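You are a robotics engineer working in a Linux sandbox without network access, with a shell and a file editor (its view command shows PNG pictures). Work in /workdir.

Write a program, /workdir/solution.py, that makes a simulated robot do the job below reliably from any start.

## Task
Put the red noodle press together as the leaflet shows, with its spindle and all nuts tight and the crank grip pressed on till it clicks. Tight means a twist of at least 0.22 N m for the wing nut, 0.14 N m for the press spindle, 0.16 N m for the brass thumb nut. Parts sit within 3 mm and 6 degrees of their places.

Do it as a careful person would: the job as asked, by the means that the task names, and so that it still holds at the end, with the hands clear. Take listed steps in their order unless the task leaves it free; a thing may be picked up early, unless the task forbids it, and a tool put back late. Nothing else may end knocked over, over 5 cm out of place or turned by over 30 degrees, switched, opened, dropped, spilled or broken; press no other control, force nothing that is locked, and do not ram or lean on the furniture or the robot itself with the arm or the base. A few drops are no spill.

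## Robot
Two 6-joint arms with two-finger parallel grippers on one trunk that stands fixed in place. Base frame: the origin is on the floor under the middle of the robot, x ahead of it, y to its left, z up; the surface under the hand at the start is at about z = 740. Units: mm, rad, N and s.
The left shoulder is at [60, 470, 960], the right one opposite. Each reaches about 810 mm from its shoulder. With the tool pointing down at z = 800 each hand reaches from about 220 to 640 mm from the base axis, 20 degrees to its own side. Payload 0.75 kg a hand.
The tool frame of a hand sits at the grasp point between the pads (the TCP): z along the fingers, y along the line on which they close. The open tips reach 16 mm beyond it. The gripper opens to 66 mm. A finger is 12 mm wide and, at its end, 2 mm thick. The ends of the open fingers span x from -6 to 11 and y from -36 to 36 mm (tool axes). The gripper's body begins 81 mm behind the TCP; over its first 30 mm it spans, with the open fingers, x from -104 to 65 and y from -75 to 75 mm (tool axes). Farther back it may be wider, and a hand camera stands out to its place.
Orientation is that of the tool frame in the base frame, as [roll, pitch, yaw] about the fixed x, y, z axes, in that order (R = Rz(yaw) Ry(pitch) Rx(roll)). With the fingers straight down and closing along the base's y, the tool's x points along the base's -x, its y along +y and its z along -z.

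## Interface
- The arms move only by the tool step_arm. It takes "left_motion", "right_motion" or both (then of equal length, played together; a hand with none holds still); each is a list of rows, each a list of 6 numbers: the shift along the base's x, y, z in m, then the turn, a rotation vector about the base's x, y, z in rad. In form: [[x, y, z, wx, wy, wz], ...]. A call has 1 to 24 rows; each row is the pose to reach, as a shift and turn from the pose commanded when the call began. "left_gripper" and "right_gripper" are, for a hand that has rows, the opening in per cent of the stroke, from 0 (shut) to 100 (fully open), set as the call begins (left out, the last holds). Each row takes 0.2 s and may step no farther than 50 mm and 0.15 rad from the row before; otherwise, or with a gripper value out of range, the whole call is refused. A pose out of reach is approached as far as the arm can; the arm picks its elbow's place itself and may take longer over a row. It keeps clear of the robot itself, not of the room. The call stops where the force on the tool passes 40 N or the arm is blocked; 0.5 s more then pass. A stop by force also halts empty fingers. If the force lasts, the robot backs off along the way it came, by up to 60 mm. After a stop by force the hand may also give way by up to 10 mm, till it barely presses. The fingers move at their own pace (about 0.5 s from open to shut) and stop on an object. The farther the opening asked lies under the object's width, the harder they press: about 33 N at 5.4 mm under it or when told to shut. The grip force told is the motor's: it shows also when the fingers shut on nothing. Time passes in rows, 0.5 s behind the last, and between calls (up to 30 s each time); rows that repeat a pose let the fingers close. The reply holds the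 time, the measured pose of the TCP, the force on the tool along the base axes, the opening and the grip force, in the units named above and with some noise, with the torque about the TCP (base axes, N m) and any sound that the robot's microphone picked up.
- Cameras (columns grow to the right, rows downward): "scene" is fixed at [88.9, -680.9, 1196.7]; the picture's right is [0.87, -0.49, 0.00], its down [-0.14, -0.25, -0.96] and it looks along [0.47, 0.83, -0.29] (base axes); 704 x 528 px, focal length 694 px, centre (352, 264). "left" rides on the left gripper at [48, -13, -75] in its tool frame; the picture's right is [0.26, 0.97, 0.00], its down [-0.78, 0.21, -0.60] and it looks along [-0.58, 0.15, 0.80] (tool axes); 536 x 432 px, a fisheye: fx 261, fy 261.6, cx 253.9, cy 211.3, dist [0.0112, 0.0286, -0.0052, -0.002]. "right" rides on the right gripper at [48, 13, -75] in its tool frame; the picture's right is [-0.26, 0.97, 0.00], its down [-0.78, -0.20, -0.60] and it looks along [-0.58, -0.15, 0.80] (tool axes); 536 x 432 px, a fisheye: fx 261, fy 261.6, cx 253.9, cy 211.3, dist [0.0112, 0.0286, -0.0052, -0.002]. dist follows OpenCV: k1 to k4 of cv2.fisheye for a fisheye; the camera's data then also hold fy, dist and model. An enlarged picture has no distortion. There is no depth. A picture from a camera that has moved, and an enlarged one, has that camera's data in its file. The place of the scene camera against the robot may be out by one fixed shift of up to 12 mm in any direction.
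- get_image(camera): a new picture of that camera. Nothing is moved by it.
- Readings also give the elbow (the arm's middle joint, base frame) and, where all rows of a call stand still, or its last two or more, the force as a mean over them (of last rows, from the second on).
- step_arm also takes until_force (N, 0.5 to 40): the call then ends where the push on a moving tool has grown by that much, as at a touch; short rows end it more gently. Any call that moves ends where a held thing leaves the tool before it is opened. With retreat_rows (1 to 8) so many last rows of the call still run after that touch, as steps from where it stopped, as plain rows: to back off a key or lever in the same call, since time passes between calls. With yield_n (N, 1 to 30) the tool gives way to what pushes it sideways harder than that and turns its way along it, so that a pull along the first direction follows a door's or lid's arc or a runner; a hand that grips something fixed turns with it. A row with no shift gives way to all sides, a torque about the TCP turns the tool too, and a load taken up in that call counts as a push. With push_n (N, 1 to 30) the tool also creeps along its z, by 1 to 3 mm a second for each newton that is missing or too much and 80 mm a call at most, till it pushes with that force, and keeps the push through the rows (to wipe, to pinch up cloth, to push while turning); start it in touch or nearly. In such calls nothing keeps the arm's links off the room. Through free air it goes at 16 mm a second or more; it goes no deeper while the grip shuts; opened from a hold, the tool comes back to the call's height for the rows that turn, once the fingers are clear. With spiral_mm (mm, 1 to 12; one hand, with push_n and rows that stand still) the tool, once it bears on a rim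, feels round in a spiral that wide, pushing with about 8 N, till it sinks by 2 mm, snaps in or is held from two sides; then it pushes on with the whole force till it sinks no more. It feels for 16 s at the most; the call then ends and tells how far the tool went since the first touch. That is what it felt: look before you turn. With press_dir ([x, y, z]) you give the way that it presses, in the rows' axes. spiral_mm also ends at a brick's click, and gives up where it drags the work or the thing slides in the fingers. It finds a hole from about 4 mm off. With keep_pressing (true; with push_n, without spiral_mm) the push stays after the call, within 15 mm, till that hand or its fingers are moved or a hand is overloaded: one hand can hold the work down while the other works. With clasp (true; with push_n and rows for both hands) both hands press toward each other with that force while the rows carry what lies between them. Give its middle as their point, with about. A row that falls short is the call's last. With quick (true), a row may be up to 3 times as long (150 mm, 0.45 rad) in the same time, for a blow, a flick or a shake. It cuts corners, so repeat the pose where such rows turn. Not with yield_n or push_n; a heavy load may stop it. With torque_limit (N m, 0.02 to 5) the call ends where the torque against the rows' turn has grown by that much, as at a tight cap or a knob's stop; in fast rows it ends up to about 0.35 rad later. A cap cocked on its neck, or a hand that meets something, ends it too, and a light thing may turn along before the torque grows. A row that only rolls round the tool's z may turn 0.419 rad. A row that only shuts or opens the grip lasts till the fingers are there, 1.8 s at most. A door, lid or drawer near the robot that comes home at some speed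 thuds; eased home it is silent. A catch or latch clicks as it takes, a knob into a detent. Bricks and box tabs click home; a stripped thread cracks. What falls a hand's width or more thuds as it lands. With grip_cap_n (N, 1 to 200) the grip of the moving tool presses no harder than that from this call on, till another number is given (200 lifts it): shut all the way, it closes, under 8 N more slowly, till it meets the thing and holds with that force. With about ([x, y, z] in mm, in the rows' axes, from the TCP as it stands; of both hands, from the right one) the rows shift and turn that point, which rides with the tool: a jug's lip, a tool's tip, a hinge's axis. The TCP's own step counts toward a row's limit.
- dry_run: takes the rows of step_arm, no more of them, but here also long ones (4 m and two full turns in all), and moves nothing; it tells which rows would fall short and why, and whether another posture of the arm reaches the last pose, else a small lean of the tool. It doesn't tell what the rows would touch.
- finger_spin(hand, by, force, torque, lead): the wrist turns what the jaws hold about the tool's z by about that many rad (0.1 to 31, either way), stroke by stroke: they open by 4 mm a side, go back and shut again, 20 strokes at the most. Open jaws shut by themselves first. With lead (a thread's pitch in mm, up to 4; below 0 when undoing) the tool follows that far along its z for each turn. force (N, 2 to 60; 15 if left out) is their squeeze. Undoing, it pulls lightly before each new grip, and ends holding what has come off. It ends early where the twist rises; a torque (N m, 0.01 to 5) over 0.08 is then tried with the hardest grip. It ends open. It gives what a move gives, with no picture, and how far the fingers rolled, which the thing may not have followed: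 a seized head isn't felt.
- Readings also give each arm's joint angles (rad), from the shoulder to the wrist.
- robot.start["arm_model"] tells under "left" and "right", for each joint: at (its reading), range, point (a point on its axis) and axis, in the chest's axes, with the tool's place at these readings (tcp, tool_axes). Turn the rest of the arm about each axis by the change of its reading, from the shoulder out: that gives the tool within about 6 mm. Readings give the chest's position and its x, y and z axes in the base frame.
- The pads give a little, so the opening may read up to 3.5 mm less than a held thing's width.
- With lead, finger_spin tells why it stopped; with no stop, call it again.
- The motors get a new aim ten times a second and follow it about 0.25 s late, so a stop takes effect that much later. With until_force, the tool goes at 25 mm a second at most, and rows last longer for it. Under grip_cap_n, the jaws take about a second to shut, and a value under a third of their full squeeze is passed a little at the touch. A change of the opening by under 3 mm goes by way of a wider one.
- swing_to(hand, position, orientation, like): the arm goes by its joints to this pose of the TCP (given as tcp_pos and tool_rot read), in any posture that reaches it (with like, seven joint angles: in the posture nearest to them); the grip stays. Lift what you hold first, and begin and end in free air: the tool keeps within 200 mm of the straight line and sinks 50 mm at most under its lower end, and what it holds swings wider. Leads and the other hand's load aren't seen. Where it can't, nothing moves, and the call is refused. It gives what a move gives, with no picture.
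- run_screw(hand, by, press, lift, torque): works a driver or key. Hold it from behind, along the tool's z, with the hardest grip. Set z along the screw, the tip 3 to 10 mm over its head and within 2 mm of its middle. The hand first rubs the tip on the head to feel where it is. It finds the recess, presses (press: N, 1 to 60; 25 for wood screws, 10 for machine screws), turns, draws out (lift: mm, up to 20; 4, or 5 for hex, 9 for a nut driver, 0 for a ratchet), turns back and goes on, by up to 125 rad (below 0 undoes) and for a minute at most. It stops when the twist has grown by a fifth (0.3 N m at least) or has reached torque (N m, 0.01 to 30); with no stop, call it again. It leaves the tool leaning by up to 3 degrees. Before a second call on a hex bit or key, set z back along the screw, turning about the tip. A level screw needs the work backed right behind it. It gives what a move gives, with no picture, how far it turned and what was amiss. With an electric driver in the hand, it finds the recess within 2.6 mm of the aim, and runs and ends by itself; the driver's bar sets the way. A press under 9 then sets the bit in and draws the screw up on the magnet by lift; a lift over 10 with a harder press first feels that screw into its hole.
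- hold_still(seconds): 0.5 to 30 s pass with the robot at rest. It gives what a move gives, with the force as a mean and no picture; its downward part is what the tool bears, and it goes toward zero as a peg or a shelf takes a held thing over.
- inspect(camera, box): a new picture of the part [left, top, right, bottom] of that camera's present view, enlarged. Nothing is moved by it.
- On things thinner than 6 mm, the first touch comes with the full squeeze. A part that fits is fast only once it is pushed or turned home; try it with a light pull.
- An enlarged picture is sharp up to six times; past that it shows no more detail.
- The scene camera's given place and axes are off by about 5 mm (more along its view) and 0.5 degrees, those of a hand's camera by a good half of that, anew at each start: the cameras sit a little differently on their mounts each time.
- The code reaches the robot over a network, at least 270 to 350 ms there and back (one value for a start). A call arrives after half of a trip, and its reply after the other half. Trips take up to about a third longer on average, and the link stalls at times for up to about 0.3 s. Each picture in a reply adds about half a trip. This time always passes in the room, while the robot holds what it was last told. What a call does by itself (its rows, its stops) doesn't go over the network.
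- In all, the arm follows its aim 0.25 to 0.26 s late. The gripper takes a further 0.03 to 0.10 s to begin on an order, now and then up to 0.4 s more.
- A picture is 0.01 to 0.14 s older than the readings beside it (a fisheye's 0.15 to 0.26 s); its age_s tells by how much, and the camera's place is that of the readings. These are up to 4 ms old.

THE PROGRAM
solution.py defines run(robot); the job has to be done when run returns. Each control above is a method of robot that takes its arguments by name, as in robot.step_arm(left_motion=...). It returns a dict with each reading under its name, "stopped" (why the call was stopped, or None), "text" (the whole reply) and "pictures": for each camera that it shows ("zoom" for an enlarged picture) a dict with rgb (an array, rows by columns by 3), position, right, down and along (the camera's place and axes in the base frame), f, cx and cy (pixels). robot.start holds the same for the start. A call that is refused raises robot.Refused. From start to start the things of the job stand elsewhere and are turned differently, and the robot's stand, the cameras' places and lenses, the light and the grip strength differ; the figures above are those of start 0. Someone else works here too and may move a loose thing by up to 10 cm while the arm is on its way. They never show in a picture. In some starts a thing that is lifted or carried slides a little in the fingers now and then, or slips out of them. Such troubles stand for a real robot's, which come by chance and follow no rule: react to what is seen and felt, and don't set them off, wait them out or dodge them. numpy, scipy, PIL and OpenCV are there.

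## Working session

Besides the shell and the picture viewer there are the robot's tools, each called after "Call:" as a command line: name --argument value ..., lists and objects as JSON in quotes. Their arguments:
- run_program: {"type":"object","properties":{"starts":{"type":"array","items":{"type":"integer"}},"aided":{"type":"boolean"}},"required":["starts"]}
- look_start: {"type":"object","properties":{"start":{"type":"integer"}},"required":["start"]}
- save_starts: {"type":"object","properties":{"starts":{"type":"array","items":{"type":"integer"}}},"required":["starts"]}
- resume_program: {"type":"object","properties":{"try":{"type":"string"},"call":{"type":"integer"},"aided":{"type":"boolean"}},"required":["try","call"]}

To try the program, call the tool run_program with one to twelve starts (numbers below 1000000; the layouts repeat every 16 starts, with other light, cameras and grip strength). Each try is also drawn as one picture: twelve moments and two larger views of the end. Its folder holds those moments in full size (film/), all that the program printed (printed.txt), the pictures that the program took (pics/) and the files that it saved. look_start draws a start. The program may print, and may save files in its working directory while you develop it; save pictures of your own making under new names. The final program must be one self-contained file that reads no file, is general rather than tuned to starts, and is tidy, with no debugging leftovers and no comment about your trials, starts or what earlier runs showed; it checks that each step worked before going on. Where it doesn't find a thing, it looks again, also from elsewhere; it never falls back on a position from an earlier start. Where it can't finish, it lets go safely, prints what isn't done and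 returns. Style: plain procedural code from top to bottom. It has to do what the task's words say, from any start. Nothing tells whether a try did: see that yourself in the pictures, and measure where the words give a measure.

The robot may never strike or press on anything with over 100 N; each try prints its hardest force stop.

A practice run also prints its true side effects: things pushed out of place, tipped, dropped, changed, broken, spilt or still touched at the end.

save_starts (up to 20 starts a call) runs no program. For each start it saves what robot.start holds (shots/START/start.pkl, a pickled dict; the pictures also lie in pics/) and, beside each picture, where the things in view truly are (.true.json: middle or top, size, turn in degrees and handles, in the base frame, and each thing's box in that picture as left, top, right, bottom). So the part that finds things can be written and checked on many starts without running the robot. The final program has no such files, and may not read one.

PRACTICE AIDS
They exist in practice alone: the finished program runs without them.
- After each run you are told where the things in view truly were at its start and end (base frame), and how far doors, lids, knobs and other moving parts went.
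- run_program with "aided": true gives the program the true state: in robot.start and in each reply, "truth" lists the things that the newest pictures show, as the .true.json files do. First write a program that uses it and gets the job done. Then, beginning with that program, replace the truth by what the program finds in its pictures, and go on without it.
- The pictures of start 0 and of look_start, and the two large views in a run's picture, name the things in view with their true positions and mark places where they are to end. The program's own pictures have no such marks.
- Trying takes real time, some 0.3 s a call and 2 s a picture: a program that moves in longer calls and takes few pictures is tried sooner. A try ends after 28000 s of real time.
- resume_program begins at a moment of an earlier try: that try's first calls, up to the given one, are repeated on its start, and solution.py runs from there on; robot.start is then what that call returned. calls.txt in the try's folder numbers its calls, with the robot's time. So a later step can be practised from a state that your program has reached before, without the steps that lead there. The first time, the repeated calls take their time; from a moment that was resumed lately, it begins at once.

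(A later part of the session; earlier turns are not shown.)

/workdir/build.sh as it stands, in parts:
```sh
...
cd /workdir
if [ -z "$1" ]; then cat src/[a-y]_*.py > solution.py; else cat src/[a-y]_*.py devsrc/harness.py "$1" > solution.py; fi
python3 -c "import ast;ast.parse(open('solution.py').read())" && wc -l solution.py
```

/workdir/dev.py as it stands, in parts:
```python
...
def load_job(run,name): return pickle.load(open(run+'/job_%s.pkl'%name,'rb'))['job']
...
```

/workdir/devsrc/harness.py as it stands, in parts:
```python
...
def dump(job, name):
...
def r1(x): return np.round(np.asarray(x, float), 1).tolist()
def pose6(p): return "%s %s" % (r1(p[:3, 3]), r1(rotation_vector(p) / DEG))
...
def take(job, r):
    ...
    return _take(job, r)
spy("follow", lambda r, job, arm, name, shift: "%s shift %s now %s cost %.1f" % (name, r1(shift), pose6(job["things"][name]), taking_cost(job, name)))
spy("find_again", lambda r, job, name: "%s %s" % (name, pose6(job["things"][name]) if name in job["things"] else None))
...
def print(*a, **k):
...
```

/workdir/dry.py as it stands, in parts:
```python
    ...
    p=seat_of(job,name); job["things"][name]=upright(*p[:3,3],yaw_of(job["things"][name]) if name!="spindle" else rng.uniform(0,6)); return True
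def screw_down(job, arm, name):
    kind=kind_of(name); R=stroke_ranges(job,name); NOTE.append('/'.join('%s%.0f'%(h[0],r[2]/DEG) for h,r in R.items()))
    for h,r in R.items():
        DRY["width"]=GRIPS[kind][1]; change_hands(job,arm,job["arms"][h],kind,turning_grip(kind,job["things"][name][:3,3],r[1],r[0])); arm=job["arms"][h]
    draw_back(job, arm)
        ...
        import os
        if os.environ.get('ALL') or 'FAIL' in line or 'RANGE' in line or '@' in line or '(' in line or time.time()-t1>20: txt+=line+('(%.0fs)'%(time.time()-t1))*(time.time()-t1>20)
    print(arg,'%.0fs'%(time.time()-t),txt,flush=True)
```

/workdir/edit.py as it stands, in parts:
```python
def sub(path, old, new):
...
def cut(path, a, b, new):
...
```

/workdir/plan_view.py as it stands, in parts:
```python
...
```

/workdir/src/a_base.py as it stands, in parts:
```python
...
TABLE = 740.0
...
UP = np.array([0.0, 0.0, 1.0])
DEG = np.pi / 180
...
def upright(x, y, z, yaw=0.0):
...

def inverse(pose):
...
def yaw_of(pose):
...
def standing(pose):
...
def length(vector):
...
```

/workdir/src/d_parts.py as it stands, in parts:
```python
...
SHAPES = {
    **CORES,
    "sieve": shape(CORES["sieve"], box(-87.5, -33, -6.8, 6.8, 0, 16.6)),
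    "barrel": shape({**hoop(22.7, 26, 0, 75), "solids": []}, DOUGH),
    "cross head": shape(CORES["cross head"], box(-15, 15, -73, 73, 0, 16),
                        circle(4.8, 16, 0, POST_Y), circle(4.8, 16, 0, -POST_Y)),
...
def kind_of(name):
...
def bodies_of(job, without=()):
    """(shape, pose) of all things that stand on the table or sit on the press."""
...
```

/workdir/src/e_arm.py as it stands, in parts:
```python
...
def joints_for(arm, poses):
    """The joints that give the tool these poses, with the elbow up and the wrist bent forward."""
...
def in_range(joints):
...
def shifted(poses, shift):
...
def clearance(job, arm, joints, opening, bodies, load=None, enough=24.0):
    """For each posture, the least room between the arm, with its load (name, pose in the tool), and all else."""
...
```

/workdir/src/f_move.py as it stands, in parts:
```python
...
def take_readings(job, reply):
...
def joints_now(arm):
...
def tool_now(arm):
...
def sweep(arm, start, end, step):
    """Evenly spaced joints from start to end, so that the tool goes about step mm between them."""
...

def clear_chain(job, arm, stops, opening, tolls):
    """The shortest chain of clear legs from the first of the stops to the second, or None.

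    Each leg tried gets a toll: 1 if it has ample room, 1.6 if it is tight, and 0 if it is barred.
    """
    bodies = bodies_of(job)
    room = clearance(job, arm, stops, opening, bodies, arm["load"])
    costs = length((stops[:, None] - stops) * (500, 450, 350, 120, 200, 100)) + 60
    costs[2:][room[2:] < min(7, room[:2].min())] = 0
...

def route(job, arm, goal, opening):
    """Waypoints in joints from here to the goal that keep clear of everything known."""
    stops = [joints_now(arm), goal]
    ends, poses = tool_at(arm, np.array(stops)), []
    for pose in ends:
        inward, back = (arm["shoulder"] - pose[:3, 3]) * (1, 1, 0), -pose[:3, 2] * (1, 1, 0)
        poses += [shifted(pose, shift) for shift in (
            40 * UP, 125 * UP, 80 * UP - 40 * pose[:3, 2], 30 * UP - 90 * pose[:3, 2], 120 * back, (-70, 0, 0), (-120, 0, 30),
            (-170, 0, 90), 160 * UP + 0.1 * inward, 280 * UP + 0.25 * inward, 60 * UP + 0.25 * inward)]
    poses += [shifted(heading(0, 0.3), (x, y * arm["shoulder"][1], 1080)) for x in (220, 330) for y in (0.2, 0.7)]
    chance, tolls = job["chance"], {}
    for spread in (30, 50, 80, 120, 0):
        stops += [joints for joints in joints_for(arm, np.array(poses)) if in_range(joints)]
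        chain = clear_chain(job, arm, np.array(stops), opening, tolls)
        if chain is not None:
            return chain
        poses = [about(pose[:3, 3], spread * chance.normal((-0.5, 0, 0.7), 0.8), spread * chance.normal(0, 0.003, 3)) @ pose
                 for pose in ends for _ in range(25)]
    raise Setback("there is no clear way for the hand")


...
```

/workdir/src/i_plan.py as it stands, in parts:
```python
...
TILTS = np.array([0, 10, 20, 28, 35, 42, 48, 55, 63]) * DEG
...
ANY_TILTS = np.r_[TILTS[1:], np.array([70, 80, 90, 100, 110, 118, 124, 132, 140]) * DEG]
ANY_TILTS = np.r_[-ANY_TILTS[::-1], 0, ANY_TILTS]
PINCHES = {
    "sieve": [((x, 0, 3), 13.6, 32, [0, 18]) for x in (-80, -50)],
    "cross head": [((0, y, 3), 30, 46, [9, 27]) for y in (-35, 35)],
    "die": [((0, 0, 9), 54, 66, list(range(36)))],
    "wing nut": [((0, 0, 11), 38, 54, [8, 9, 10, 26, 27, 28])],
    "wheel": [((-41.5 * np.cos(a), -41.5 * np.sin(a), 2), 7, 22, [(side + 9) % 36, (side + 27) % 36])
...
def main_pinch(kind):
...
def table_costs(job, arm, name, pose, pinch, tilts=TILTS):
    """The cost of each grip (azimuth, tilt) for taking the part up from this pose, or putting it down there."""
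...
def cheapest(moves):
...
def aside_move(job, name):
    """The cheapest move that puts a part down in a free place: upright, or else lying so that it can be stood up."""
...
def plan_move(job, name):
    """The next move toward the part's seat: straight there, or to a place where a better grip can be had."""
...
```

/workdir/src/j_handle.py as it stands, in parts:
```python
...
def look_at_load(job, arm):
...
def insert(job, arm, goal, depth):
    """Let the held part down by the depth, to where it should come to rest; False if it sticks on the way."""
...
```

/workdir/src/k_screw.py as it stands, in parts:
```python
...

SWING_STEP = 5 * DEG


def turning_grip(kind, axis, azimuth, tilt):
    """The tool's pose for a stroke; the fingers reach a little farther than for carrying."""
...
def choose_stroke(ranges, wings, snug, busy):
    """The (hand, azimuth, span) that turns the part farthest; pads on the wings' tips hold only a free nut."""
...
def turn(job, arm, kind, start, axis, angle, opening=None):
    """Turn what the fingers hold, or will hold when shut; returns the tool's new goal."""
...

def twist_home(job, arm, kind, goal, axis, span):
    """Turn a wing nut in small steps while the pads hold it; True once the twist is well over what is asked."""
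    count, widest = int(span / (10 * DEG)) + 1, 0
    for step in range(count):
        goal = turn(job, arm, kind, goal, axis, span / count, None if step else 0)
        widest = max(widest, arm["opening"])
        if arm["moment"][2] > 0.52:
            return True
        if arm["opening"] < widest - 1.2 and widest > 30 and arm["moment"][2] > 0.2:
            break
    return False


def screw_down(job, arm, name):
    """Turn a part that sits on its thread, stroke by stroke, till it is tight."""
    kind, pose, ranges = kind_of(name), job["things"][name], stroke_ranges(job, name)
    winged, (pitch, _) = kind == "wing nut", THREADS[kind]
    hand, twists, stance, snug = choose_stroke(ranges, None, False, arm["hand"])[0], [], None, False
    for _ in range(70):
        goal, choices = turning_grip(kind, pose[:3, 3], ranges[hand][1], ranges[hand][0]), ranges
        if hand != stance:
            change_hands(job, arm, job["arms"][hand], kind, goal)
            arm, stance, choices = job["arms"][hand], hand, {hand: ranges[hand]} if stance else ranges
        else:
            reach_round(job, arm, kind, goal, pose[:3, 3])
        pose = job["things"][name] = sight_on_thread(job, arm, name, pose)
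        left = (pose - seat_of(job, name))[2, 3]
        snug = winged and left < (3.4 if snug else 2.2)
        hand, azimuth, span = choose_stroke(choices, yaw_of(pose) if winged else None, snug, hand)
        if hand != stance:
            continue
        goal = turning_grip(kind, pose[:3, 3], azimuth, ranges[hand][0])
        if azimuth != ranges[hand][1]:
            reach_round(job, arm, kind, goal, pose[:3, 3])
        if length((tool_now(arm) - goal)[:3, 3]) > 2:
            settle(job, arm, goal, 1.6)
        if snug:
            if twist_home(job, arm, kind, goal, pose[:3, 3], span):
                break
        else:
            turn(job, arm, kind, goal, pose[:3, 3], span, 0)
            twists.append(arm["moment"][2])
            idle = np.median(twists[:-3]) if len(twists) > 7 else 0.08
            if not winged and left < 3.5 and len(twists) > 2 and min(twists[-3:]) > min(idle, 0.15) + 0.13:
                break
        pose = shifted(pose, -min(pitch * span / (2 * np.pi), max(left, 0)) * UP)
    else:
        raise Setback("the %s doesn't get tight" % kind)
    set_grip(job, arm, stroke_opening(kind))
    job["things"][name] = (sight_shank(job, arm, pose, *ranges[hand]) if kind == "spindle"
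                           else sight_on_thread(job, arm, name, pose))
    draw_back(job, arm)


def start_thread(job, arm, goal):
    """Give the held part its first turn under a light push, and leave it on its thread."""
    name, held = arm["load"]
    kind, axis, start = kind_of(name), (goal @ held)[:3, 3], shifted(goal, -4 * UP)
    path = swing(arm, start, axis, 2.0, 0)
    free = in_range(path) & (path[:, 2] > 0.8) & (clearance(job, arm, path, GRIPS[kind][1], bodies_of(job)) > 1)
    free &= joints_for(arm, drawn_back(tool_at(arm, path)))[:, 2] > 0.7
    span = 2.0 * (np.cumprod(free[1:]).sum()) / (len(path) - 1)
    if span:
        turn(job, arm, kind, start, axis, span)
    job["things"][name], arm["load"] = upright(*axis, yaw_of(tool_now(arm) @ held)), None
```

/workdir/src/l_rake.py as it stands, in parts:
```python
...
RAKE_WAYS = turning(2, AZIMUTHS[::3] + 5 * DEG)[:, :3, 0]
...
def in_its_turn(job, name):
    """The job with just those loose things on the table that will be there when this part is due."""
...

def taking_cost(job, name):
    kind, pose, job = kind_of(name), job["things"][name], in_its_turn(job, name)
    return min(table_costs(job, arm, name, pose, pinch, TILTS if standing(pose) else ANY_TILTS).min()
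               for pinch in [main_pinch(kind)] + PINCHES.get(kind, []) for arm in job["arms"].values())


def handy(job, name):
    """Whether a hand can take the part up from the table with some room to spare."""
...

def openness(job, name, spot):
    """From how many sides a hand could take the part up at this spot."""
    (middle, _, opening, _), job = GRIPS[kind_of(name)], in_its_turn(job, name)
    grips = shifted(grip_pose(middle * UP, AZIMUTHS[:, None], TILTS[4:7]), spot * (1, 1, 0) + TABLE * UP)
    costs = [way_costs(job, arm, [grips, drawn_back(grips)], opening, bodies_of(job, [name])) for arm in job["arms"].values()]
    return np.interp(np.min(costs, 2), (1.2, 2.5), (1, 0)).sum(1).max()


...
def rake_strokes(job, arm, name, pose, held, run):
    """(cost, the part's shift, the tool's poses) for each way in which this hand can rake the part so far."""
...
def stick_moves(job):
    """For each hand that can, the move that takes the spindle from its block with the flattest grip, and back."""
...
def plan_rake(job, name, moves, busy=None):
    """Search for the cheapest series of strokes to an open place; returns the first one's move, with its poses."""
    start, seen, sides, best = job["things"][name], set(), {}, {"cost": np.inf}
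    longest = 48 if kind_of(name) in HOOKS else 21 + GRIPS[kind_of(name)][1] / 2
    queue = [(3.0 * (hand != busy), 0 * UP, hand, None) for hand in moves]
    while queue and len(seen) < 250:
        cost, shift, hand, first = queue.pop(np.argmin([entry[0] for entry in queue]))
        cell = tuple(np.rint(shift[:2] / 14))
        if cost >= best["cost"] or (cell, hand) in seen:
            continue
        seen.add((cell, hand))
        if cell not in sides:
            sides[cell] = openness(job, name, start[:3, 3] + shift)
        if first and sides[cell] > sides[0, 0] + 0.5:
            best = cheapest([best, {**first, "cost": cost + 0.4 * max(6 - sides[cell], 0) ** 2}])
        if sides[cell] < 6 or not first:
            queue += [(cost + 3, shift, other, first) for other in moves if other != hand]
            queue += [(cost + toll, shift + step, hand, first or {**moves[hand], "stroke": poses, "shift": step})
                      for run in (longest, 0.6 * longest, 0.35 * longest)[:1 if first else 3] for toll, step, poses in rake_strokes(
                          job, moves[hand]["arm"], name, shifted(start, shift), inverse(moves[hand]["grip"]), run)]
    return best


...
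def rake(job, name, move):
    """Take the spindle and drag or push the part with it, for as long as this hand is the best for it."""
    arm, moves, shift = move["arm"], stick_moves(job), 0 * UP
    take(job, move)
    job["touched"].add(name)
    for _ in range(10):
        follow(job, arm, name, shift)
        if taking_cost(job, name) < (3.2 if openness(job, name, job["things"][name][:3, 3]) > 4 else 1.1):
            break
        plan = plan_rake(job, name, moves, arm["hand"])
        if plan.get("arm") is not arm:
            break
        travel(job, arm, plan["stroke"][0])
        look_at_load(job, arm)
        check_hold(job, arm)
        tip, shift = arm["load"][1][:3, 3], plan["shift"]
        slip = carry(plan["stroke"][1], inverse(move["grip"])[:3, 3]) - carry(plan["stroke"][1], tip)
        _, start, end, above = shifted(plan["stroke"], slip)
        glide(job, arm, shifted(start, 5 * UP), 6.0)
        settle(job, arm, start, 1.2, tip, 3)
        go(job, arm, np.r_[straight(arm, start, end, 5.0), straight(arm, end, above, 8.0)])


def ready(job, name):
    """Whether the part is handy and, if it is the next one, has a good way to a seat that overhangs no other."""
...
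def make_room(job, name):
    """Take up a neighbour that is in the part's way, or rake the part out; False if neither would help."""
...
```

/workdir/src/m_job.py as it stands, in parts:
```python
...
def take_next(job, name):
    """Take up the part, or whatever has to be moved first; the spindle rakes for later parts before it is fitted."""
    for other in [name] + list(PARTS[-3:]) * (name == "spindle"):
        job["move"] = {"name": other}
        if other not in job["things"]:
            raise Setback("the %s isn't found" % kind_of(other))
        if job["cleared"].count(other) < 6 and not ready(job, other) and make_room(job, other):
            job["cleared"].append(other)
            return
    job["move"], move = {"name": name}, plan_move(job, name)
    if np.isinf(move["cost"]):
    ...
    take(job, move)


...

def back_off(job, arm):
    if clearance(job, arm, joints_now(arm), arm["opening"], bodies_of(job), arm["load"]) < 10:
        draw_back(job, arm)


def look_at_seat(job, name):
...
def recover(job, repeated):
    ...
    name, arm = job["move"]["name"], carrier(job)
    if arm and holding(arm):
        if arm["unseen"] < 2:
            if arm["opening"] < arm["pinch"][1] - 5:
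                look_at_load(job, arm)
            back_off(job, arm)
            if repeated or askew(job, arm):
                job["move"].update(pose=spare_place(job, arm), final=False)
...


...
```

```bash
cd /workdir && cat > /tmp/t1.py <<'E'
exec(open('/workdir/plan_view.py').read().split('\nif __name__=="__main__":\n    ims')[0])
run='runs/029_start127'
job=load_job(run,'spindle'); T=job['things']
print({k:(p[:3,3].round().tolist()) for k,p in T.items() if k not in job['fitted']})
before=load_job(run,'wingnut2')
xs=np.arange(520,631,10); ys=np.arange(70,-51,-10)
for label,j in (('spindle fitted',job),('spindle in block',before)):
    print(label,'x:',xs)
    for y in ys:
        row=''
        for x in xs:
            j['things']['wheel']=upright(x,y,TABLE,-176*DEG)
            c={h:min(table_costs(j,a,'wheel',j['things']['wheel'],p,TILTS).min() for p in [main_pinch('wheel')]+PINCHES['wheel']) for h,a in j['arms'].items()}
            h=min(c,key=c.get); row+=' %s%4.1f'%(h[0],min(c[h],9.9)) if np.isfinite(c[h]) else '   .  '
        print('%4d'%y,row,flush=True)
E
timeout 500 python3 - < /tmp/t1.py
```

```text
{'stand': [511.0, 177.0, 740.0], 'thumb nut': [411.0, 112.0, 740.0], 'block': [450.0, -16.0, 740.0], 'crank grip': [286.0, 166.0, 740.0], 'tub 0': [330.0, -126.0, 740.0], 'tub 1': [520.0, -127.0, 740.0], 'tub 2': [426.0, -126.0, 740.0], 'wheel': [593.0, 2.0, 740.0]}
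spindle fitted x: [520 530 540 550 560 570 580 590 600 610 620 630]
  70    .     .     .     .     .     .     .     .     .     .     .     .  
  60  l 2.2 l 2.2 l 2.3 l 2.4   .     .     .     .     .     .     .     .  
  50  l 2.1 l 2.1 l 2.2 l 2.1   .     .     .     .     .     .     .     .  
  40  l 2.5 l 2.3 l 2.3 l 2.4   .     .     .     .     .     .     .     .  
  30  r 2.5 l 2.4 l 2.3 r 2.3   .     .     .     .     .     .     .     .  
  20  r 2.4 l 2.4 l 2.5 r 2.4 l 3.9   .     .     .     .     .     .     .  
  10  r 2.6 r 2.4 r 2.4 l 2.2 l 2.3 l 3.4   .   r 5.3   .     .     .     .  
   0    .   r 2.3 r 2.3 l 2.2 r 3.7 r 3.6 r 2.5 r 5.2 r 5.3   .     .     .  
 -10    .   r 2.3 r 2.2 r 2.3 r 2.5 r 2.3 r 2.4 r 2.5 r 2.5 r 2.5 r 2.7   .  
 -20  r 4.7 r 2.4 r 2.1 r 2.2 r 2.2 r 2.2 r 2.3 r 2.4 r 2.4 r 2.5 r 2.6 r 2.8
 -30  r 2.6 r 2.3 r 2.1 r 2.1 r 2.2 r 2.2 r 2.2 r 2.3 r 2.3 r 2.4 r 2.5 r 2.6
 -40  r 2.3 r 2.2 r 2.1 r 2.4 r 2.1 r 2.2 r 2.2 r 2.2 r 2.3 r 2.3 r 2.4 r 2.6
 -50  r 2.2 r 2.1 r 2.2 r 2.2 r 2.5 r 4.2 r 2.2 r 2.4 r 2.2 r 2.3 r 2.4 r 2.4
spindle in block x: [520 530 540 550 560 570 580 590 600 610 620 630]
  70    .     .     .     .     .     .     .     .     .     .     .     .  
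  60  l 2.8 l 2.3 l 2.5 l 2.4   .     .     .     .     .     .     .     .  
  50  l 2.7 l 2.5 l 2.7   .     .     .     .     .     .     .     .     .  
  40  l 2.6   .   l 5.1   .     .     .     .     .     .     .     .     .  
  30    .     .     .     .     .     .     .     .     .     .     .     .  
  20    .     .     .     .     .     .     .     .     .     .     .     .  
  10    .     .     .   l 6.5   .   l 3.4   .   r 5.3   .     .     .     .  
   0    .     .     .   r 3.1   .   r 3.6 r 2.5   .   r 5.3   .     .     .  
 -10    .     .     .     .   r 2.5 r 5.0 r 2.4 r 2.5 r 2.5 r 2.5 r 2.7   .  
 -20    .     .   r 3.0 r 2.9 r 2.5 r 2.5 r 2.3 r 2.4 r 2.4 r 2.5 r 2.6 r 2.8
 -30  r 3.6 r 3.2 r 2.6 r 2.7 r 2.3 r 2.3 r 2.2 r 2.3 r 2.3 r 2.4 r 2.5 r 2.6
 -40  r 2.7 r 2.4 r 2.5 r 2.5 r 2.7 r 2.2 r 2.2 r 2.2 r 2.3 r 2.3 r 2.4 r 2.6
 -50  r 2.3 r 2.3 r 2.4 r 2.4 r 2.5 r 4.2 r 2.2 r 2.4 r 2.2 r 2.3 r 2.4 r 2.4
```

```bash
cd /workdir && cat > /tmp/t1.py <<'E'
exec(open('/workdir/plan_view.py').read().split('\nif __name__=="__main__":\n    ims')[0])
run='runs/029_start127'
job=load_job(run,'wingnut2'); T=job['things']
xs=np.arange(520,651,15); ys=np.arange(60,-71,-15); print(xs)
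for y in ys: print('%4d'%y,' '.join('%4.1f'%openness(job,'wheel',np.array([x,y,TABLE])) for x in xs))
moves=stick_moves(job); print(moves.keys())
for p in ((582,43,147),(577,5,170),(593,1,-176)):
    T['wheel']=upright(p[0],p[1],TABLE,p[2]*DEG)
    for h,m in moves.items():
        print(p,h,[(round(c,1),s[:2].round().tolist()) for run in (48,29,17) for c,s,_ in rake_strokes(job,m['arm'],'wheel',T['wheel'],inverse(m['grip']),run)])
    t=time.time(); r=plan_rake(job,'wheel',moves,'right'); print('  plan',r['cost'],r.get('shift'),time.time()-t)
E
timeout 500 python3 - < /tmp/t1.py
```

```text
[520 535 550 565 580 595 610 625 640]
  60  0.0  0.6  0.5  0.0  0.0  0.0  0.0  0.0  0.0
  45  0.0  0.6  0.5  0.0  0.0  0.0  0.0  0.0  0.0
  30  0.0  0.0  0.8  1.0  0.0  0.0  0.0  0.0  0.0
  15  0.0  0.0  2.1  2.9  1.9  1.8  0.0  0.0  0.0
   0  0.0  0.0  1.7  2.0  3.0  3.7  1.6  0.0  0.0
 -15  0.0  0.0  1.8  2.0  2.9  3.0  3.1  0.0  0.0
 -30  0.0  0.0  0.4  0.5  2.2  2.9  2.3  2.9  0.0
 -45  0.0  0.0  0.0  0.0  0.0  2.1  2.8  1.7  1.0
 -60  0.0  0.0  0.0  0.0  0.0  0.0  1.8  1.9  1.7
dict_keys(['left', 'right'])
(582, 43, 147) left [(np.float64(1.9), [48.0, 4.0]), (np.float64(1.7), [39.0, 28.0]), (np.float64(1.1), [-39.0, -28.0]), (np.float64(1.0), [-20.0, -44.0]), (np.float64(0.9), [4.0, -48.0]), (np.float64(0.8), [28.0, -39.0]), (np.float64(1.1), [44.0, -20.0]), (np.float64(1.0), [29.0, 3.0]), (np.float64(1.2), [-24.0, -17.0]), (np.float64(0.8), [-12.0, -26.0]), (np.float64(0.8), [3.0, -29.0]), (np.float64(0.7), [17.0, -24.0]), (np.float64(0.8), [26.0, -12.0]), (np.float64(1.0), [17.0, 1.0]), (np.float64(1.3), [-14.0, -10.0]), (np.float64(0.8), [-7.0, -15.0]), (np.float64(0.7), [1.0, -17.0]), (np.float64(0.7), [10.0, -14.0]), (np.float64(0.8), [15.0, -7.0])]
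(582, 43, 147) right [(np.float64(1.4), [48.0, 4.0]), (np.float64(1.3), [39.0, 28.0]), (np.float64(0.8), [-39.0, -28.0]), (np.float64(0.8), [-20.0, -44.0]), (np.float64(0.8), [4.0, -48.0]), (np.float64(0.7), [28.0, -39.0]), (np.float64(0.9), [44.0, -20.0]), (np.float64(0.8), [29.0, 3.0]), (np.float64(0.8), [-24.0, -17.0]), (np.float64(0.8), [-12.0, -26.0]), (np.float64(0.7), [3.0, -29.0]), (np.float64(0.7), [17.0, -24.0]), (np.float64(0.7), [26.0, -12.0]), (np.float64(0.9), [17.0, 1.0]), (np.float64(1.0), [-14.0, -10.0]), (np.float64(0.8), [-7.0, -15.0]), (np.float64(0.7), [1.0, -17.0]), (np.float64(0.7), [10.0, -14.0]), (np.float64(0.8), [15.0, -7.0])]
  plan 5.004588336133619 [  9.64 -13.76   0.  ] 17.12796902656555
(577, 5, 170) left [(np.float64(1.1), [48.0, 4.0]), (np.float64(0.9), [39.0, 28.0]), (np.float64(1.8), [20.0, 44.0]), (np.float64(0.8), [-44.0, 20.0]), (np.float64(0.8), [-39.0, -28.0]), (np.float64(1.0), [-20.0, -44.0]), (np.float64(0.9), [4.0, -48.0]), (np.float64(0.9), [28.0, -39.0]), (np.float64(1.0), [44.0, -20.0]), (np.float64(0.9), [29.0, 3.0]), (np.float64(0.9), [24.0, 17.0]), (np.float64(1.1), [12.0, 26.0]), (np.float64(1.1), [-3.0, 29.0]), (np.float64(0.9), [-17.0, 24.0]), (np.float64(0.7), [-26.0, 12.0]), (np.float64(0.7), [-29.0, -3.0]), (np.float64(0.7), [-24.0, -17.0]), (np.float64(0.8), [-12.0, -26.0]), (np.float64(0.8), [3.0, -29.0]), (np.float64(0.7), [17.0, -24.0]), (np.float64(0.9), [26.0, -12.0]), (np.float64(0.9), [17.0, 1.0]), (np.float64(0.7), [14.0, 10.0]), (np.float64(0.6), [7.0, 15.0]), (np.float64(0.7), [-1.0, 17.0]), (np.float64(0.7), [-10.0, 14.0]), (np.float64(0.7), [-15.0, 7.0]), (np.float64(0.7), [-17.0, -1.0]), (np.float64(0.7), [-14.0, -10.0]), (np.float64(0.7), [-7.0, -15.0]), (np.float64(0.7), [1.0, -17.0]), (np.float64(0.8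), [10.0, -14.0]), (np.float64(0.8), [15.0, -7.0])]
(577, 5, 170) right [(np.float64(1.0), [48.0, 4.0]), (np.float64(0.9), [39.0, 28.0]), (np.float64(1.2), [20.0, 44.0]), (np.float64(0.7), [-44.0, 20.0]), (np.float64(0.7), [-39.0, -28.0]), (np.float64(0.6), [-20.0, -44.0]), (np.float64(0.6), [4.0, -48.0]), (np.float64(0.7), [28.0, -39.0]), (np.float64(0.9), [44.0, -20.0]), (np.float64(0.8), [29.0, 3.0]), (np.float64(0.8), [24.0, 17.0]), (np.float64(0.7), [12.0, 26.0]), (np.float64(0.8), [-3.0, 29.0]), (np.float64(0.7), [-17.0, 24.0]), (np.float64(0.6), [-26.0, 12.0]), (np.float64(0.6), [-29.0, -3.0]), (np.float64(0.6), [-24.0, -17.0]), (np.float64(0.6), [-12.0, -26.0]), (np.float64(0.6), [3.0, -29.0]), (np.float64(0.7), [17.0, -24.0]), (np.float64(0.8), [26.0, -12.0]), (np.float64(0.8), [17.0, 1.0]), (np.float64(0.8), [14.0, 10.0]), (np.float64(0.7), [7.0, 15.0]), (np.float64(0.6), [-1.0, 17.0]), (np.float64(0.6), [-10.0, 14.0]), (np.float64(0.6), [-15.0, 7.0]), (np.float64(0.6), [-17.0, -1.0]), (np.float64(0.6), [-14.0, -10.0]), (np.float64(0.6), [-7.0, -15.0]), (np.float64(0.6), [1.0, -17.0]), (np.float64(0.6), [10.0, -14.0]), (np.float64(0.8), [15.0, -7.0])]
  plan 3.0827761463363106 [ 26.1  -12.17   0.  ] 12.428032636642456
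(593, 1, -176) left [(np.float64(1.3), [20.0, 44.0]), (np.float64(1.1), [-44.0, 20.0]), (np.float64(0.8), [-48.0, -4.0]), (np.float64(0.8), [-39.0, -28.0]), (np.float64(1.1), [-20.0, -44.0]), (np.float64(1.7), [4.0, -48.0]), (np.float64(1.6), [28.0, -39.0]), (np.float64(1.1), [29.0, 3.0]), (np.float64(0.9), [24.0, 17.0]), (np.float64(0.9), [12.0, 26.0]), (np.float64(1.2), [-3.0, 29.0]), (np.float64(1.2), [-17.0, 24.0]), (np.float64(1.1), [-26.0, 12.0]), (np.float64(0.8), [-29.0, -3.0]), (np.float64(0.8), [-24.0, -17.0]), (np.float64(1.0), [-12.0, -26.0]), (np.float64(1.0), [3.0, -29.0]), (np.float64(0.9), [17.0, -24.0]), (np.float64(1.0), [26.0, -12.0]), (np.float64(0.9), [17.0, 1.0]), (np.float64(0.8), [14.0, 10.0]), (np.float64(0.8), [7.0, 15.0]), (np.float64(0.9), [-1.0, 17.0]), (np.float64(1.0), [-10.0, 14.0]), (np.float64(1.0), [-15.0, 7.0]), (np.float64(0.8), [-17.0, -1.0]), (np.float64(0.8), [-14.0, -10.0]), (np.float64(1.0), [-7.0, -15.0]), (np.float64(0.9), [1.0, -17.0]), (np.float64(0.8), [10.0, -14.0]), (np.float64(0.8), [15.0, -7.0])]
(593, 1, -176) right [(np.float64(0.8), [20.0, 44.0]), (np.float64(0.6), [-44.0, 20.0]), (np.float64(0.6), [-48.0, -4.0]), (np.float64(0.6), [-39.0, -28.0]), (np.float64(0.6), [-20.0, -44.0]), (np.float64(0.6), [4.0, -48.0]), (np.float64(0.7), [28.0, -39.0]), (np.float64(1.0), [29.0, 3.0]), (np.float64(0.9), [24.0, 17.0]), (np.float64(0.8), [12.0, 26.0]), (np.float64(0.7), [-3.0, 29.0]), (np.float64(0.6), [-17.0, 24.0]), (np.float64(0.6), [-26.0, 12.0]), (np.float64(0.6), [-29.0, -3.0]), (np.float64(0.6), [-24.0, -17.0]), (np.float64(0.6), [-12.0, -26.0]), (np.float64(0.6), [3.0, -29.0]), (np.float64(0.7), [17.0, -24.0]), (np.float64(0.8), [26.0, -12.0]), (np.float64(0.8), [17.0, 1.0]), (np.float64(0.8), [14.0, 10.0]), (np.float64(0.7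), [7.0, 15.0]), (np.float64(0.6), [-1.0, 17.0]), (np.float64(0.6), [-10.0, 14.0]), (np.float64(0.6), [-15.0, 7.0]), (np.float64(0.6), [-17.0, -1.0]), (np.float64(0.6), [-14.0, -10.0]), (np.float64(0.6), [-7.0, -15.0]), (np.float64(0.6), [1.0, -17.0]), (np.float64(0.7), [10.0, -14.0]), (np.float64(0.8), [15.0, -7.0])]
  plan inf None 20.298216581344604
```

```bash
cd /workdir && cat > /tmp/t1.py <<'E'
exec(open('/workdir/dev.py').read())
run='runs/029_start127'
job=load_job(run,'spindle'); T=job['things']
move=plan_move(job,'wheel'); print(move['cost'],move['arm']['hand'],move['pinch'][:3],move['pose'][:3,3])
R={c:r for c,n,k,r in pickle.load(open(run+'/trace.pkl','rb'))['readings']}
take_readings(job,R[508]); arm=job['arms']['left']; arm['load']=('wheel',inverse(move['grip'])); del T['wheel']
q=joints_now(arm); print(q,in_range(q))
for label,sh in (('now',(0,0,0)),('up20',(0,0,20)),('up40',(0,0,40)),('back',(-30,0,0)),('back60',(-60,0,0)),('backup',(-60,0,40)),('in',(-20,17,10))):
    j=joints_for(arm,shifted(tool_now(arm),sh))
    print(label,in_range(j),j[2].round(2),{n:round(float(clearance(job,arm,j,25,[(SHAPES[kind_of(n)],p)],arm['load'])),1) for n,p in T.items() if clearance(job,arm,j,25,[(SHAPES[kind_of(n)],p)],arm['load'])<15})
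goal=shifted(move['pose']@move['grip'],45*UP); print(clearance(job,arm,joints_for(arm,goal),25,bodies_of(job),arm['load']),joints_for(arm,goal))
for i in range(3):
    t=time.time()
    try: print(len(route(job,arm,joints_for(arm,goal),25)),time.time()-t)
    except Setback as e: print(e,time.time()-t)
E
timeout 500 python3 - < /tmp/t1.py
```

```text
8.993270246243254 left ((0, 0, 11.5), 26, 40) [391.46 346.92 740.  ]
[-0.83  1.07  0.9   0.79  0.58  2.04] True
now True 0.9 {'stand': 11.2}
up20 True 0.91 {'stand': 11.2}
up40 True 0.91 {'stand': 11.2}
back True 1.07 {'stand': 5.9}
back60 True 1.21 {'block': 8.6}
backup True 1.21 {}
in True 1.12 {'stand': -13.2}
24.0 [-0.25  0.83  1.36 -0.19  1.77 -0.2 ]
there is no clear way for the hand 74.11182522773743
there is no clear way for the hand 86.79685425758362
there is no clear way for the hand 75.3631682395935
```

```bash
cd /workdir && cat > /tmp/t2.py <<'E'
exec(open('/workdir/dev.py').read())
run='runs/029_start127'
job=load_job(run,'spindle'); T=job['things']
move=plan_move(job,'wheel')
R={c:r for c,n,k,r in pickle.load(open(run+'/trace.pkl','rb'))['readings']}
take_readings(job,R[508]); arm=job['arms']['left']; arm['load']=('wheel',inverse(move['grip'])); del T['wheel']
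goal=joints_for(arm,shifted(move['pose']@move['grip'],45*UP))
pickle.dump((job,goal),open('/tmp/r127.pkl','wb'))
pose=tool_now(arm); B=bodies_of(job)
inward, back = (arm["shoulder"] - pose[:3, 3]) * (1, 1, 0), -pose[:3, 2] * (1, 1, 0)
for shift in (40 * UP, 125 * UP, 80 * UP - 40 * pose[:3, 2], 30 * UP - 90 * pose[:3, 2], 120 * back, (-70, 0, 0), (-120, 0, 30),(-170, 0, 90), 160 * UP + 0.1 * inward, 280 * UP + 0.25 * inward, 60 * UP + 0.25 * inward):
    j=joints_for(arm,shifted(pose,shift)); p=sweep(arm,joints_now(arm),j,10); p2=sweep(arm,j,goal,10)
    print(np.round(shift),j,in_range(j),'room %.0f'%clearance(job,arm,j,25,B,arm['load']),'leg %.0f'%clearance(job,arm,p,25,B,arm['load']).min(),'on %.0f'%clearance(job,arm,p2,25,B,arm['load']).min())
E
timeout 500 python3 - < /tmp/t2.py
```

```text
[ 0.  0. 40.] [-0.83  1.    0.91  0.72  0.63  2.12] True room 11 leg 11 on -41
[  0.   0. 125.] [-0.83  0.89  0.82  0.59  0.78  2.3 ] True room -0 leg -2 on -40
[-28.   8. 107.] [-0.86  0.79  1.07  0.7   0.68  2.14] True room -5 leg -11 on -40
[-64.  17.  91.] [-0.9   0.71  1.29  0.85  0.61  1.93] True room 4 leg -11 on -50
[-85.  23.   0.] [-0.92  0.82  1.42  1.19  0.5   1.52] True room -5 leg -5 on -54
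[-70   0   0] [-0.93  0.9   1.25  1.06  0.54  1.67] True room -1 leg -1 on -39
[-120    0   30] [-1.01  0.76  1.43  1.1   0.59  1.56] True room 15 leg 4 on -49
[-170    0   90] [-1.1   0.57  1.54  1.02  0.69  1.6 ] True room 24 leg 9 on -46
[-52.  46. 160.] [-0.85  0.57  1.3   0.7   0.67  2.15] True room 5 leg -20 on -44
[-131.  114.  280.] [-0.88  0.13  1.56  0.61  0.83  2.26] True room 24 leg -16 on -39
[-131.  114.   60.] [-0.88  0.44  1.91  1.42  0.44  1.3 ] True room 0 leg -17 on -39
```

```bash
cd /workdir && python3 - <<'E'
from edit import *
# A. tightening
cut('src/k_screw.py','def twist_home(','def screw_down(','''def twist_home(job, arm, kind, goal, axis, span):
    """Turn a nut in small steps, while the pads hold it and till it is firm; returns the highest twist felt."""
    count, widest, twists = int(span / (10 * DEG)) + 1, 0, []
    for step in range(count):
        goal = turn(job, arm, kind, goal, axis, span / count, None if step else 0)
        widest, twists = max(widest, arm["opening"]), twists + [arm["moment"][2]]
        if twists[-1] > FIRM[kind] or (30 < widest > arm["opening"] + 1.2 and twists[-1] > 0.2):
            break
    return max(twists)


''')
sub('src/k_screw.py','''SWING_STEP = 5 * DEG
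''','''SWING_STEP = 5 * DEG
# The twist (N m) to be read on each nut: well over what is asked, as the joints' friction adds about 0.1.
FIRM = {"wing nut": 0.52, "thumb nut": 0.42}
''')
sub('src/k_screw.py','''arm["hand"])[0], [], None, False''','''arm["hand"])[0], [], None, True''')
sub('src/k_screw.py','''        snug = winged and left < (3.4 if snug else 2.2)
        hand, azimuth, span = choose_stroke(choices, yaw_of(pose) if winged else None, snug, hand)
''','''        snug = kind in FIRM and left < (3.4 if snug else 2.4)
        hand, azimuth, span = choose_stroke(choices, yaw_of(pose) if winged else None, snug and winged, hand)
''')
sub('src/k_screw.py','''            if twist_home(job, arm, kind, goal, pose[:3, 3], span):
                break
        else:
            turn(job, arm, kind, goal, pose[:3, 3], span, 0)
            twists.append(arm["moment"][2])
            idle = np.median(twists[:-3]) if len(twists) > 7 else 0.08
            if not winged and left < 3.5 and len(twists) > 2 and min(twists[-3:]) > min(idle, 0.15) + 0.13:
                break
''','''            twists.append(twist_home(job, arm, kind, goal, pose[:3, 3], span))
        else:
            turn(job, arm, kind, goal, pose[:3, 3], span, 0)
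            twists.append(arm["moment"][2])
        idle = min(np.median(twists[:-3]), 0.15) if len(twists) > 7 else 0.08
        slipping = not winged and len(twists) > 2 and min(twists[-3:]) > idle + (0.22 if snug else 0.13)
        if left < 3.5 and (slipping or (snug and twists[-1] > FIRM[kind])):
            break
''')
sub('src/k_screw.py','''    """Turn a part that sits on its thread, stroke by stroke, till it is tight."""''','''    """Turn a part that sits on its thread, stroke by stroke, till it is firm or the pads keep slipping round it."""''')
# B.
sub('src/k_screw.py','''    if span:
        turn(job, arm, kind, start, axis, span)
    job["things"][name], arm["load"] = upright(*axis, yaw_of(tool_now(arm) @ held)), None
''','''    job["things"][name], arm["load"] = upright(*axis, yaw_of(goal @ held) - span), None
    if span:
        turn(job, arm, kind, start, axis, span)
''')
# C.
sub('src/m_job.py','''        if arm["unseen"] < 2:
            if arm["opening"] < arm["pinch"][1] - 5:
                look_at_load(job, arm)
            back_off(job, arm)
''','''        back_off(job, arm)
        if arm["unseen"] < 2:
            if arm["opening"] < arm["pinch"][1] - 5:
                look_at_load(job, arm)
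''')
# D.
cut('src/f_move.py','def clear_chain(','def route(','''def clear_chain(job, arm, stops, opening, grades, tolls):
    """The shortest chain of clear legs from the first of the stops to the second, or None.

    Each leg tried is graded as ample, tight, narrow or barred, and pays that grade's toll; 0 rules it out.
    """
    bodies = bodies_of(job)
    room = clearance(job, arm, stops, opening, bodies, arm["load"])
    costs = length((stops[:, None] - stops) * (500, 450, 350, 120, 200, 100)) + 60
    costs[2:][room[2:] < min(7, room[:2].min())] = 0
    for leg, grade in grades.items():
        costs[leg] *= tolls[grade]
    for _ in range(250):
        way, previous = dijkstra(costs, indices=0, return_predecessors=True)
        if np.isinf(way[1]):
            break
        chain = [1]
        while chain[0]:
            chain.insert(0, previous[chain[0]])
        legs = [leg for leg in zip(chain, chain[1:]) if leg not in grades]
        if not legs:
            return stops[chain]
        for a, b in legs:
            path = sweep(arm, stops[a], stops[b], 10)
            gone, along = 10 * np.arange(1, len(path) + 1), clearance(job, arm, path, opening, bodies, arm["load"])
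            grades[a, b] = sum(np.any(along < np.minimum(np.minimum(room[a] + rise * gone, room[b] + rise * (gone[-1] - gone))
                                                         - 2.5, most)) for rise, most in ((0.1, 18), (0.025, 11), (0, 5)))
            costs[a, b] *= tolls[grades[a, b]]
    return None


''')
sub('src/f_move.py','''    chance, tolls = job["chance"], {}
    for spread in (30, 50, 80, 120, 0):
''','''    chance, grades = job["chance"], {}
    for spread, narrow in ((30, 0), (50, 0), (80, 1.8), (120, 1.8), (0, 1.6)):
''')
sub('src/f_move.py','''np.array(stops), opening, tolls)''','''np.array(stops), opening, grades, (1, 1.6, narrow, 0))''')
# E.
cut('src/l_rake.py','def taking_cost(','def openness(','''def handy(job, name, shift=0 * UP):
    """Whether a hand can take the part up from the table, with some room to spare, were it shifted so."""
    kind, pose, job = kind_of(name), shifted(job["things"][name], shift), in_its_turn(job, name)
    return any(table_costs(job, arm, name, pose, pinch, TILTS if standing(pose) else ANY_TILTS).min() < 3.2
               for pinch in [main_pinch(kind)] + PINCHES.get(kind, []) for arm in job["arms"].values())


def well_out(job, name, shift=0 * UP):
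    """Whether the part is handy even if it lies a little off."""
    return all(handy(job, name, shift + 7 * way) for way in RAKE_WAYS[::3])


''')
sub('src/l_rake.py','''        if first and sides[cell] > sides[0, 0] + 0.5:
            best = cheapest([best, {**first, "cost": cost + 0.4 * max(6 - sides[cell], 0) ** 2}])
''','''        total = cost + 0.4 * max(6 - sides[cell], 0) ** 2
        if first and sides[cell] > min(sides[0, 0] + 0.5, 2) and total < best["cost"]:
            best = cheapest([best, {**first, "cost": total + 4 * (not well_out(job, name, shift))}])
''')
sub('src/l_rake.py','''        if taking_cost(job, name) < (3.2 if openness(job, name, job["things"][name][:3, 3]) > 4 else 1.1):
''','''        if well_out(job, name):
''')
s=open('src/l_rake.py').read()
open('src/l_rake.py','w').write(s.rstrip('\n')+'''


def fetch(job, name):
    """Take up a part that lies far back, to put it down in front; False if it doesn't or there is no good grip."""
    far_back = (inverse(job["things"]["stand"]) @ job["things"][name])[0, 3] > 20
    move = aside_move(job, name) if far_back else cheapest([])
    if move["cost"] < 8:
        take(job, move)
    return move["cost"] < 8


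''')
sub('src/m_job.py','''    """Take up the part, or whatever has to be moved first; the spindle rakes for later parts before it is fitted."""''','''    """Take up the part, or whatever has to be moved first; the later parts are got out while the spindle can rake."""''')
sub('src/m_job.py','''        if job["cleared"].count(other) < 6 and not ready(job, other) and make_room(job, other):
''','''        if job["cleared"].count(other) < 8 and (not ready(job, other) and make_room(job, other)
                                                or other != name and fetch(job, other)):
''')
sub('devsrc/harness.py','''"%s shift %s now %s cost %.1f" % (name, r1(shift), pose6(job["things"][name]), taking_cost(job, name))''','''"%s shift %s now %s handy %s" % (name, r1(shift), pose6(job["things"][name]), handy(job, name))''')
E
sed -i 's/^for i in range(3):/for i in range(1):/' /tmp/t1.py; timeout 300 python3 - < /tmp/t1.py | tail -1
sed -i "s/or '(' in line or/or '(' in line or 'wh' in line[:5] or/" dry.py
(python3 dry.py 0 1 2 3 4 5 6 7 > /tmp/dA.txt 2>&1 &) ; timeout 480 python3 dry.py 15 8 9 10 11 12 13 14; cat /tmp/dA.txt
```

```text
there is no clear way for the hand 75.53391671180725
15 162s  |wi2 [0.6]sp@r110/63:6.8 wi(560,-47) wi(543,-23) wi(517,-11) wi(515,18) wi(488,30) wi(462,42) [1.4]l-26/48:3.1 l130/r15(93s) |spe [0.6]r110/63:8.1 wh(583,44) wh(559,27) [0.6]l-20/35:1.0 l140(50s) |whl [2.5]l-3/35:3.0
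8 47s  |sie [0.8]ri@l-44/0:3.0 [0.6]l99/10:1.4 |wi1 [0.6]sp@l-0/63:8.8 wi(596,165) wi(593,194) wi(591,223) [1.3]l-99/42:2.9 l140(27s) |spe [2.4]wh@r38/35:4.8 [0.6]l-20/35:1.0 l140 |whl [2.0]l20/35:2.6
9 60s  |rig [0.7]ba@l-17/10:7.6 [0.6]sp@l-0/63:4.6 ri(602,195) ri(622,239) [0.9]l-78/42:2.2(43s) |whl [2.2]l-9/35:3.6
10 50s  |rig [0.7]ba@l-25/10:8.0 [0.9]sp@l-30/63:5.0 ri(631,79) ri(627,127) [1.0]l-68/48:2.3(27s) |spe [2.2]wh@r38/35:4.6 [0.9]l-40/48:1.2 l115/r50 |whl [2.0]l-110/35:2.6
11 36s  |spe [2.0]wh@r38/20:4.2 [0.6]r-40/63:6.4 th(620,5) th(640,-23) th(643,-58) [1.2]th@r30/42:2.4 [0.9]l-40/48:1.2 l115/r50 |whl [2.0]l-130/35:2.6
12 36s  |spe [2.0]wh@l-26/20:4.3 [0.6]l-90/35:1.0 l140 |whl [2.0]l-160/35:2.6
13 24s  |spe [2.0]wh@r42/28:4.3 [0.7]cr@l-15/0:1.4 [0.9]l-40/48:1.2 l115/r50 |whl [2.0]l-110/35:2.6
14 34s  |spe [2.0]wh@r34/20:4.2 [0.6]r130/55:1.7 l100/r65 |whl [2.0]l50/42:2.6
0 42s  |rig [0.6]sp@r-40/63:7.8 ri(622,34) ri(626,-14) ri(630,-62) [1.2]r21/42:6.0 [0.8]l10/42:2.0(23s) |spe [2.0]wh@r32/20:4.2 [0.9]l-40/48:1.2 l115/r50 |whl [2.0]l-120/35:2.6
1 25s  |spe [2.0]wh@r28/10:4.1 [0.9]cr@l-26/28:2.0 [0.6]r130/55:1.4 l65/r95 |whl [2.0]r110/42:2.6
2 65s  |wi2 [0.9]sp@l-30/63:11.4 wi(642,40) wi(630,14) wi(632,-15) [0.6]sp@r-40/63:5.3 wi(603,-18) [1.2]r51/42:3.8 l85/r85(42s) |spe [2.1]wh@r-8/20:4.2 [0.7]th@l-50/20:1.5 [0.9]l-40/48:1.2 l115/r50 |whl [2.0]l-140/35:2.6
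3 49s  |pin [0.6]sp@r130/63:16.0 pi(621,18) pi(619,43) [1.1]l-69/48:2.5 |wi1 [0.6]sp@r130/63:5.5 wi(633,-71) wi(649,-78) wi(651,-107) [1.1]r20/35:5.1 RANGE(travel) ELB l100/r75 |spe [2.0]wh@r21/10:4.2 [0.6]r130/55:1.4 l65/r95 |whl [2.0]r120/42:2.6
4 43s  |sie [0.6]r107/42:1.9 RANGE(slide_in) RANGE(let_go) |wi2 [0.9]r86/0:6.3 [0.7]r-50/55:3.2 l40/r80(24s) |spe [2.0]wh@r27/20:4.3 [0.6]r110/63:2.4 l70/r50 |whl [2.0]l-110/55:2.8
5 47s  |sie [0.7]wi@l-10/10:3.0 [0.6]l74/10:1.4 |spe [2.3]wh@r40/35:4.7 [0.9]l-30/63:7.6 th(633,78) ELB th(613,106) [1.0]th@l-77/42:2.2 [0.9]l-40/48:1.2 l115/r50(27s) |whl [2.0]l-0/35:2.6 |crp [0.9]r-22/55:3.1 RANGE(travel) ELB
6 49s  |spe [2.0]wh@r23/28:4.3 [0.6]r-40/63:8.9 cr(605,19) cr(621,12) cr(637,-12) cr(640,-41) [1.4]cr@r43/48:2.8 [0.9]l-40/48:1.2 l115/r50(24s) |whl [2.0]l20/35:2.6
7 52s  |spe [2.0]wh@r38/20:4.2 [0.9]l-30/63:11.8 th(611,68) th(591,96) th(588,131) th(603,162) [0.7]th@l-59/28:1.7 [0.9]l-40/48:1.2 l115/r50(27s) |whl [2.0]l-120/35:2.6
```

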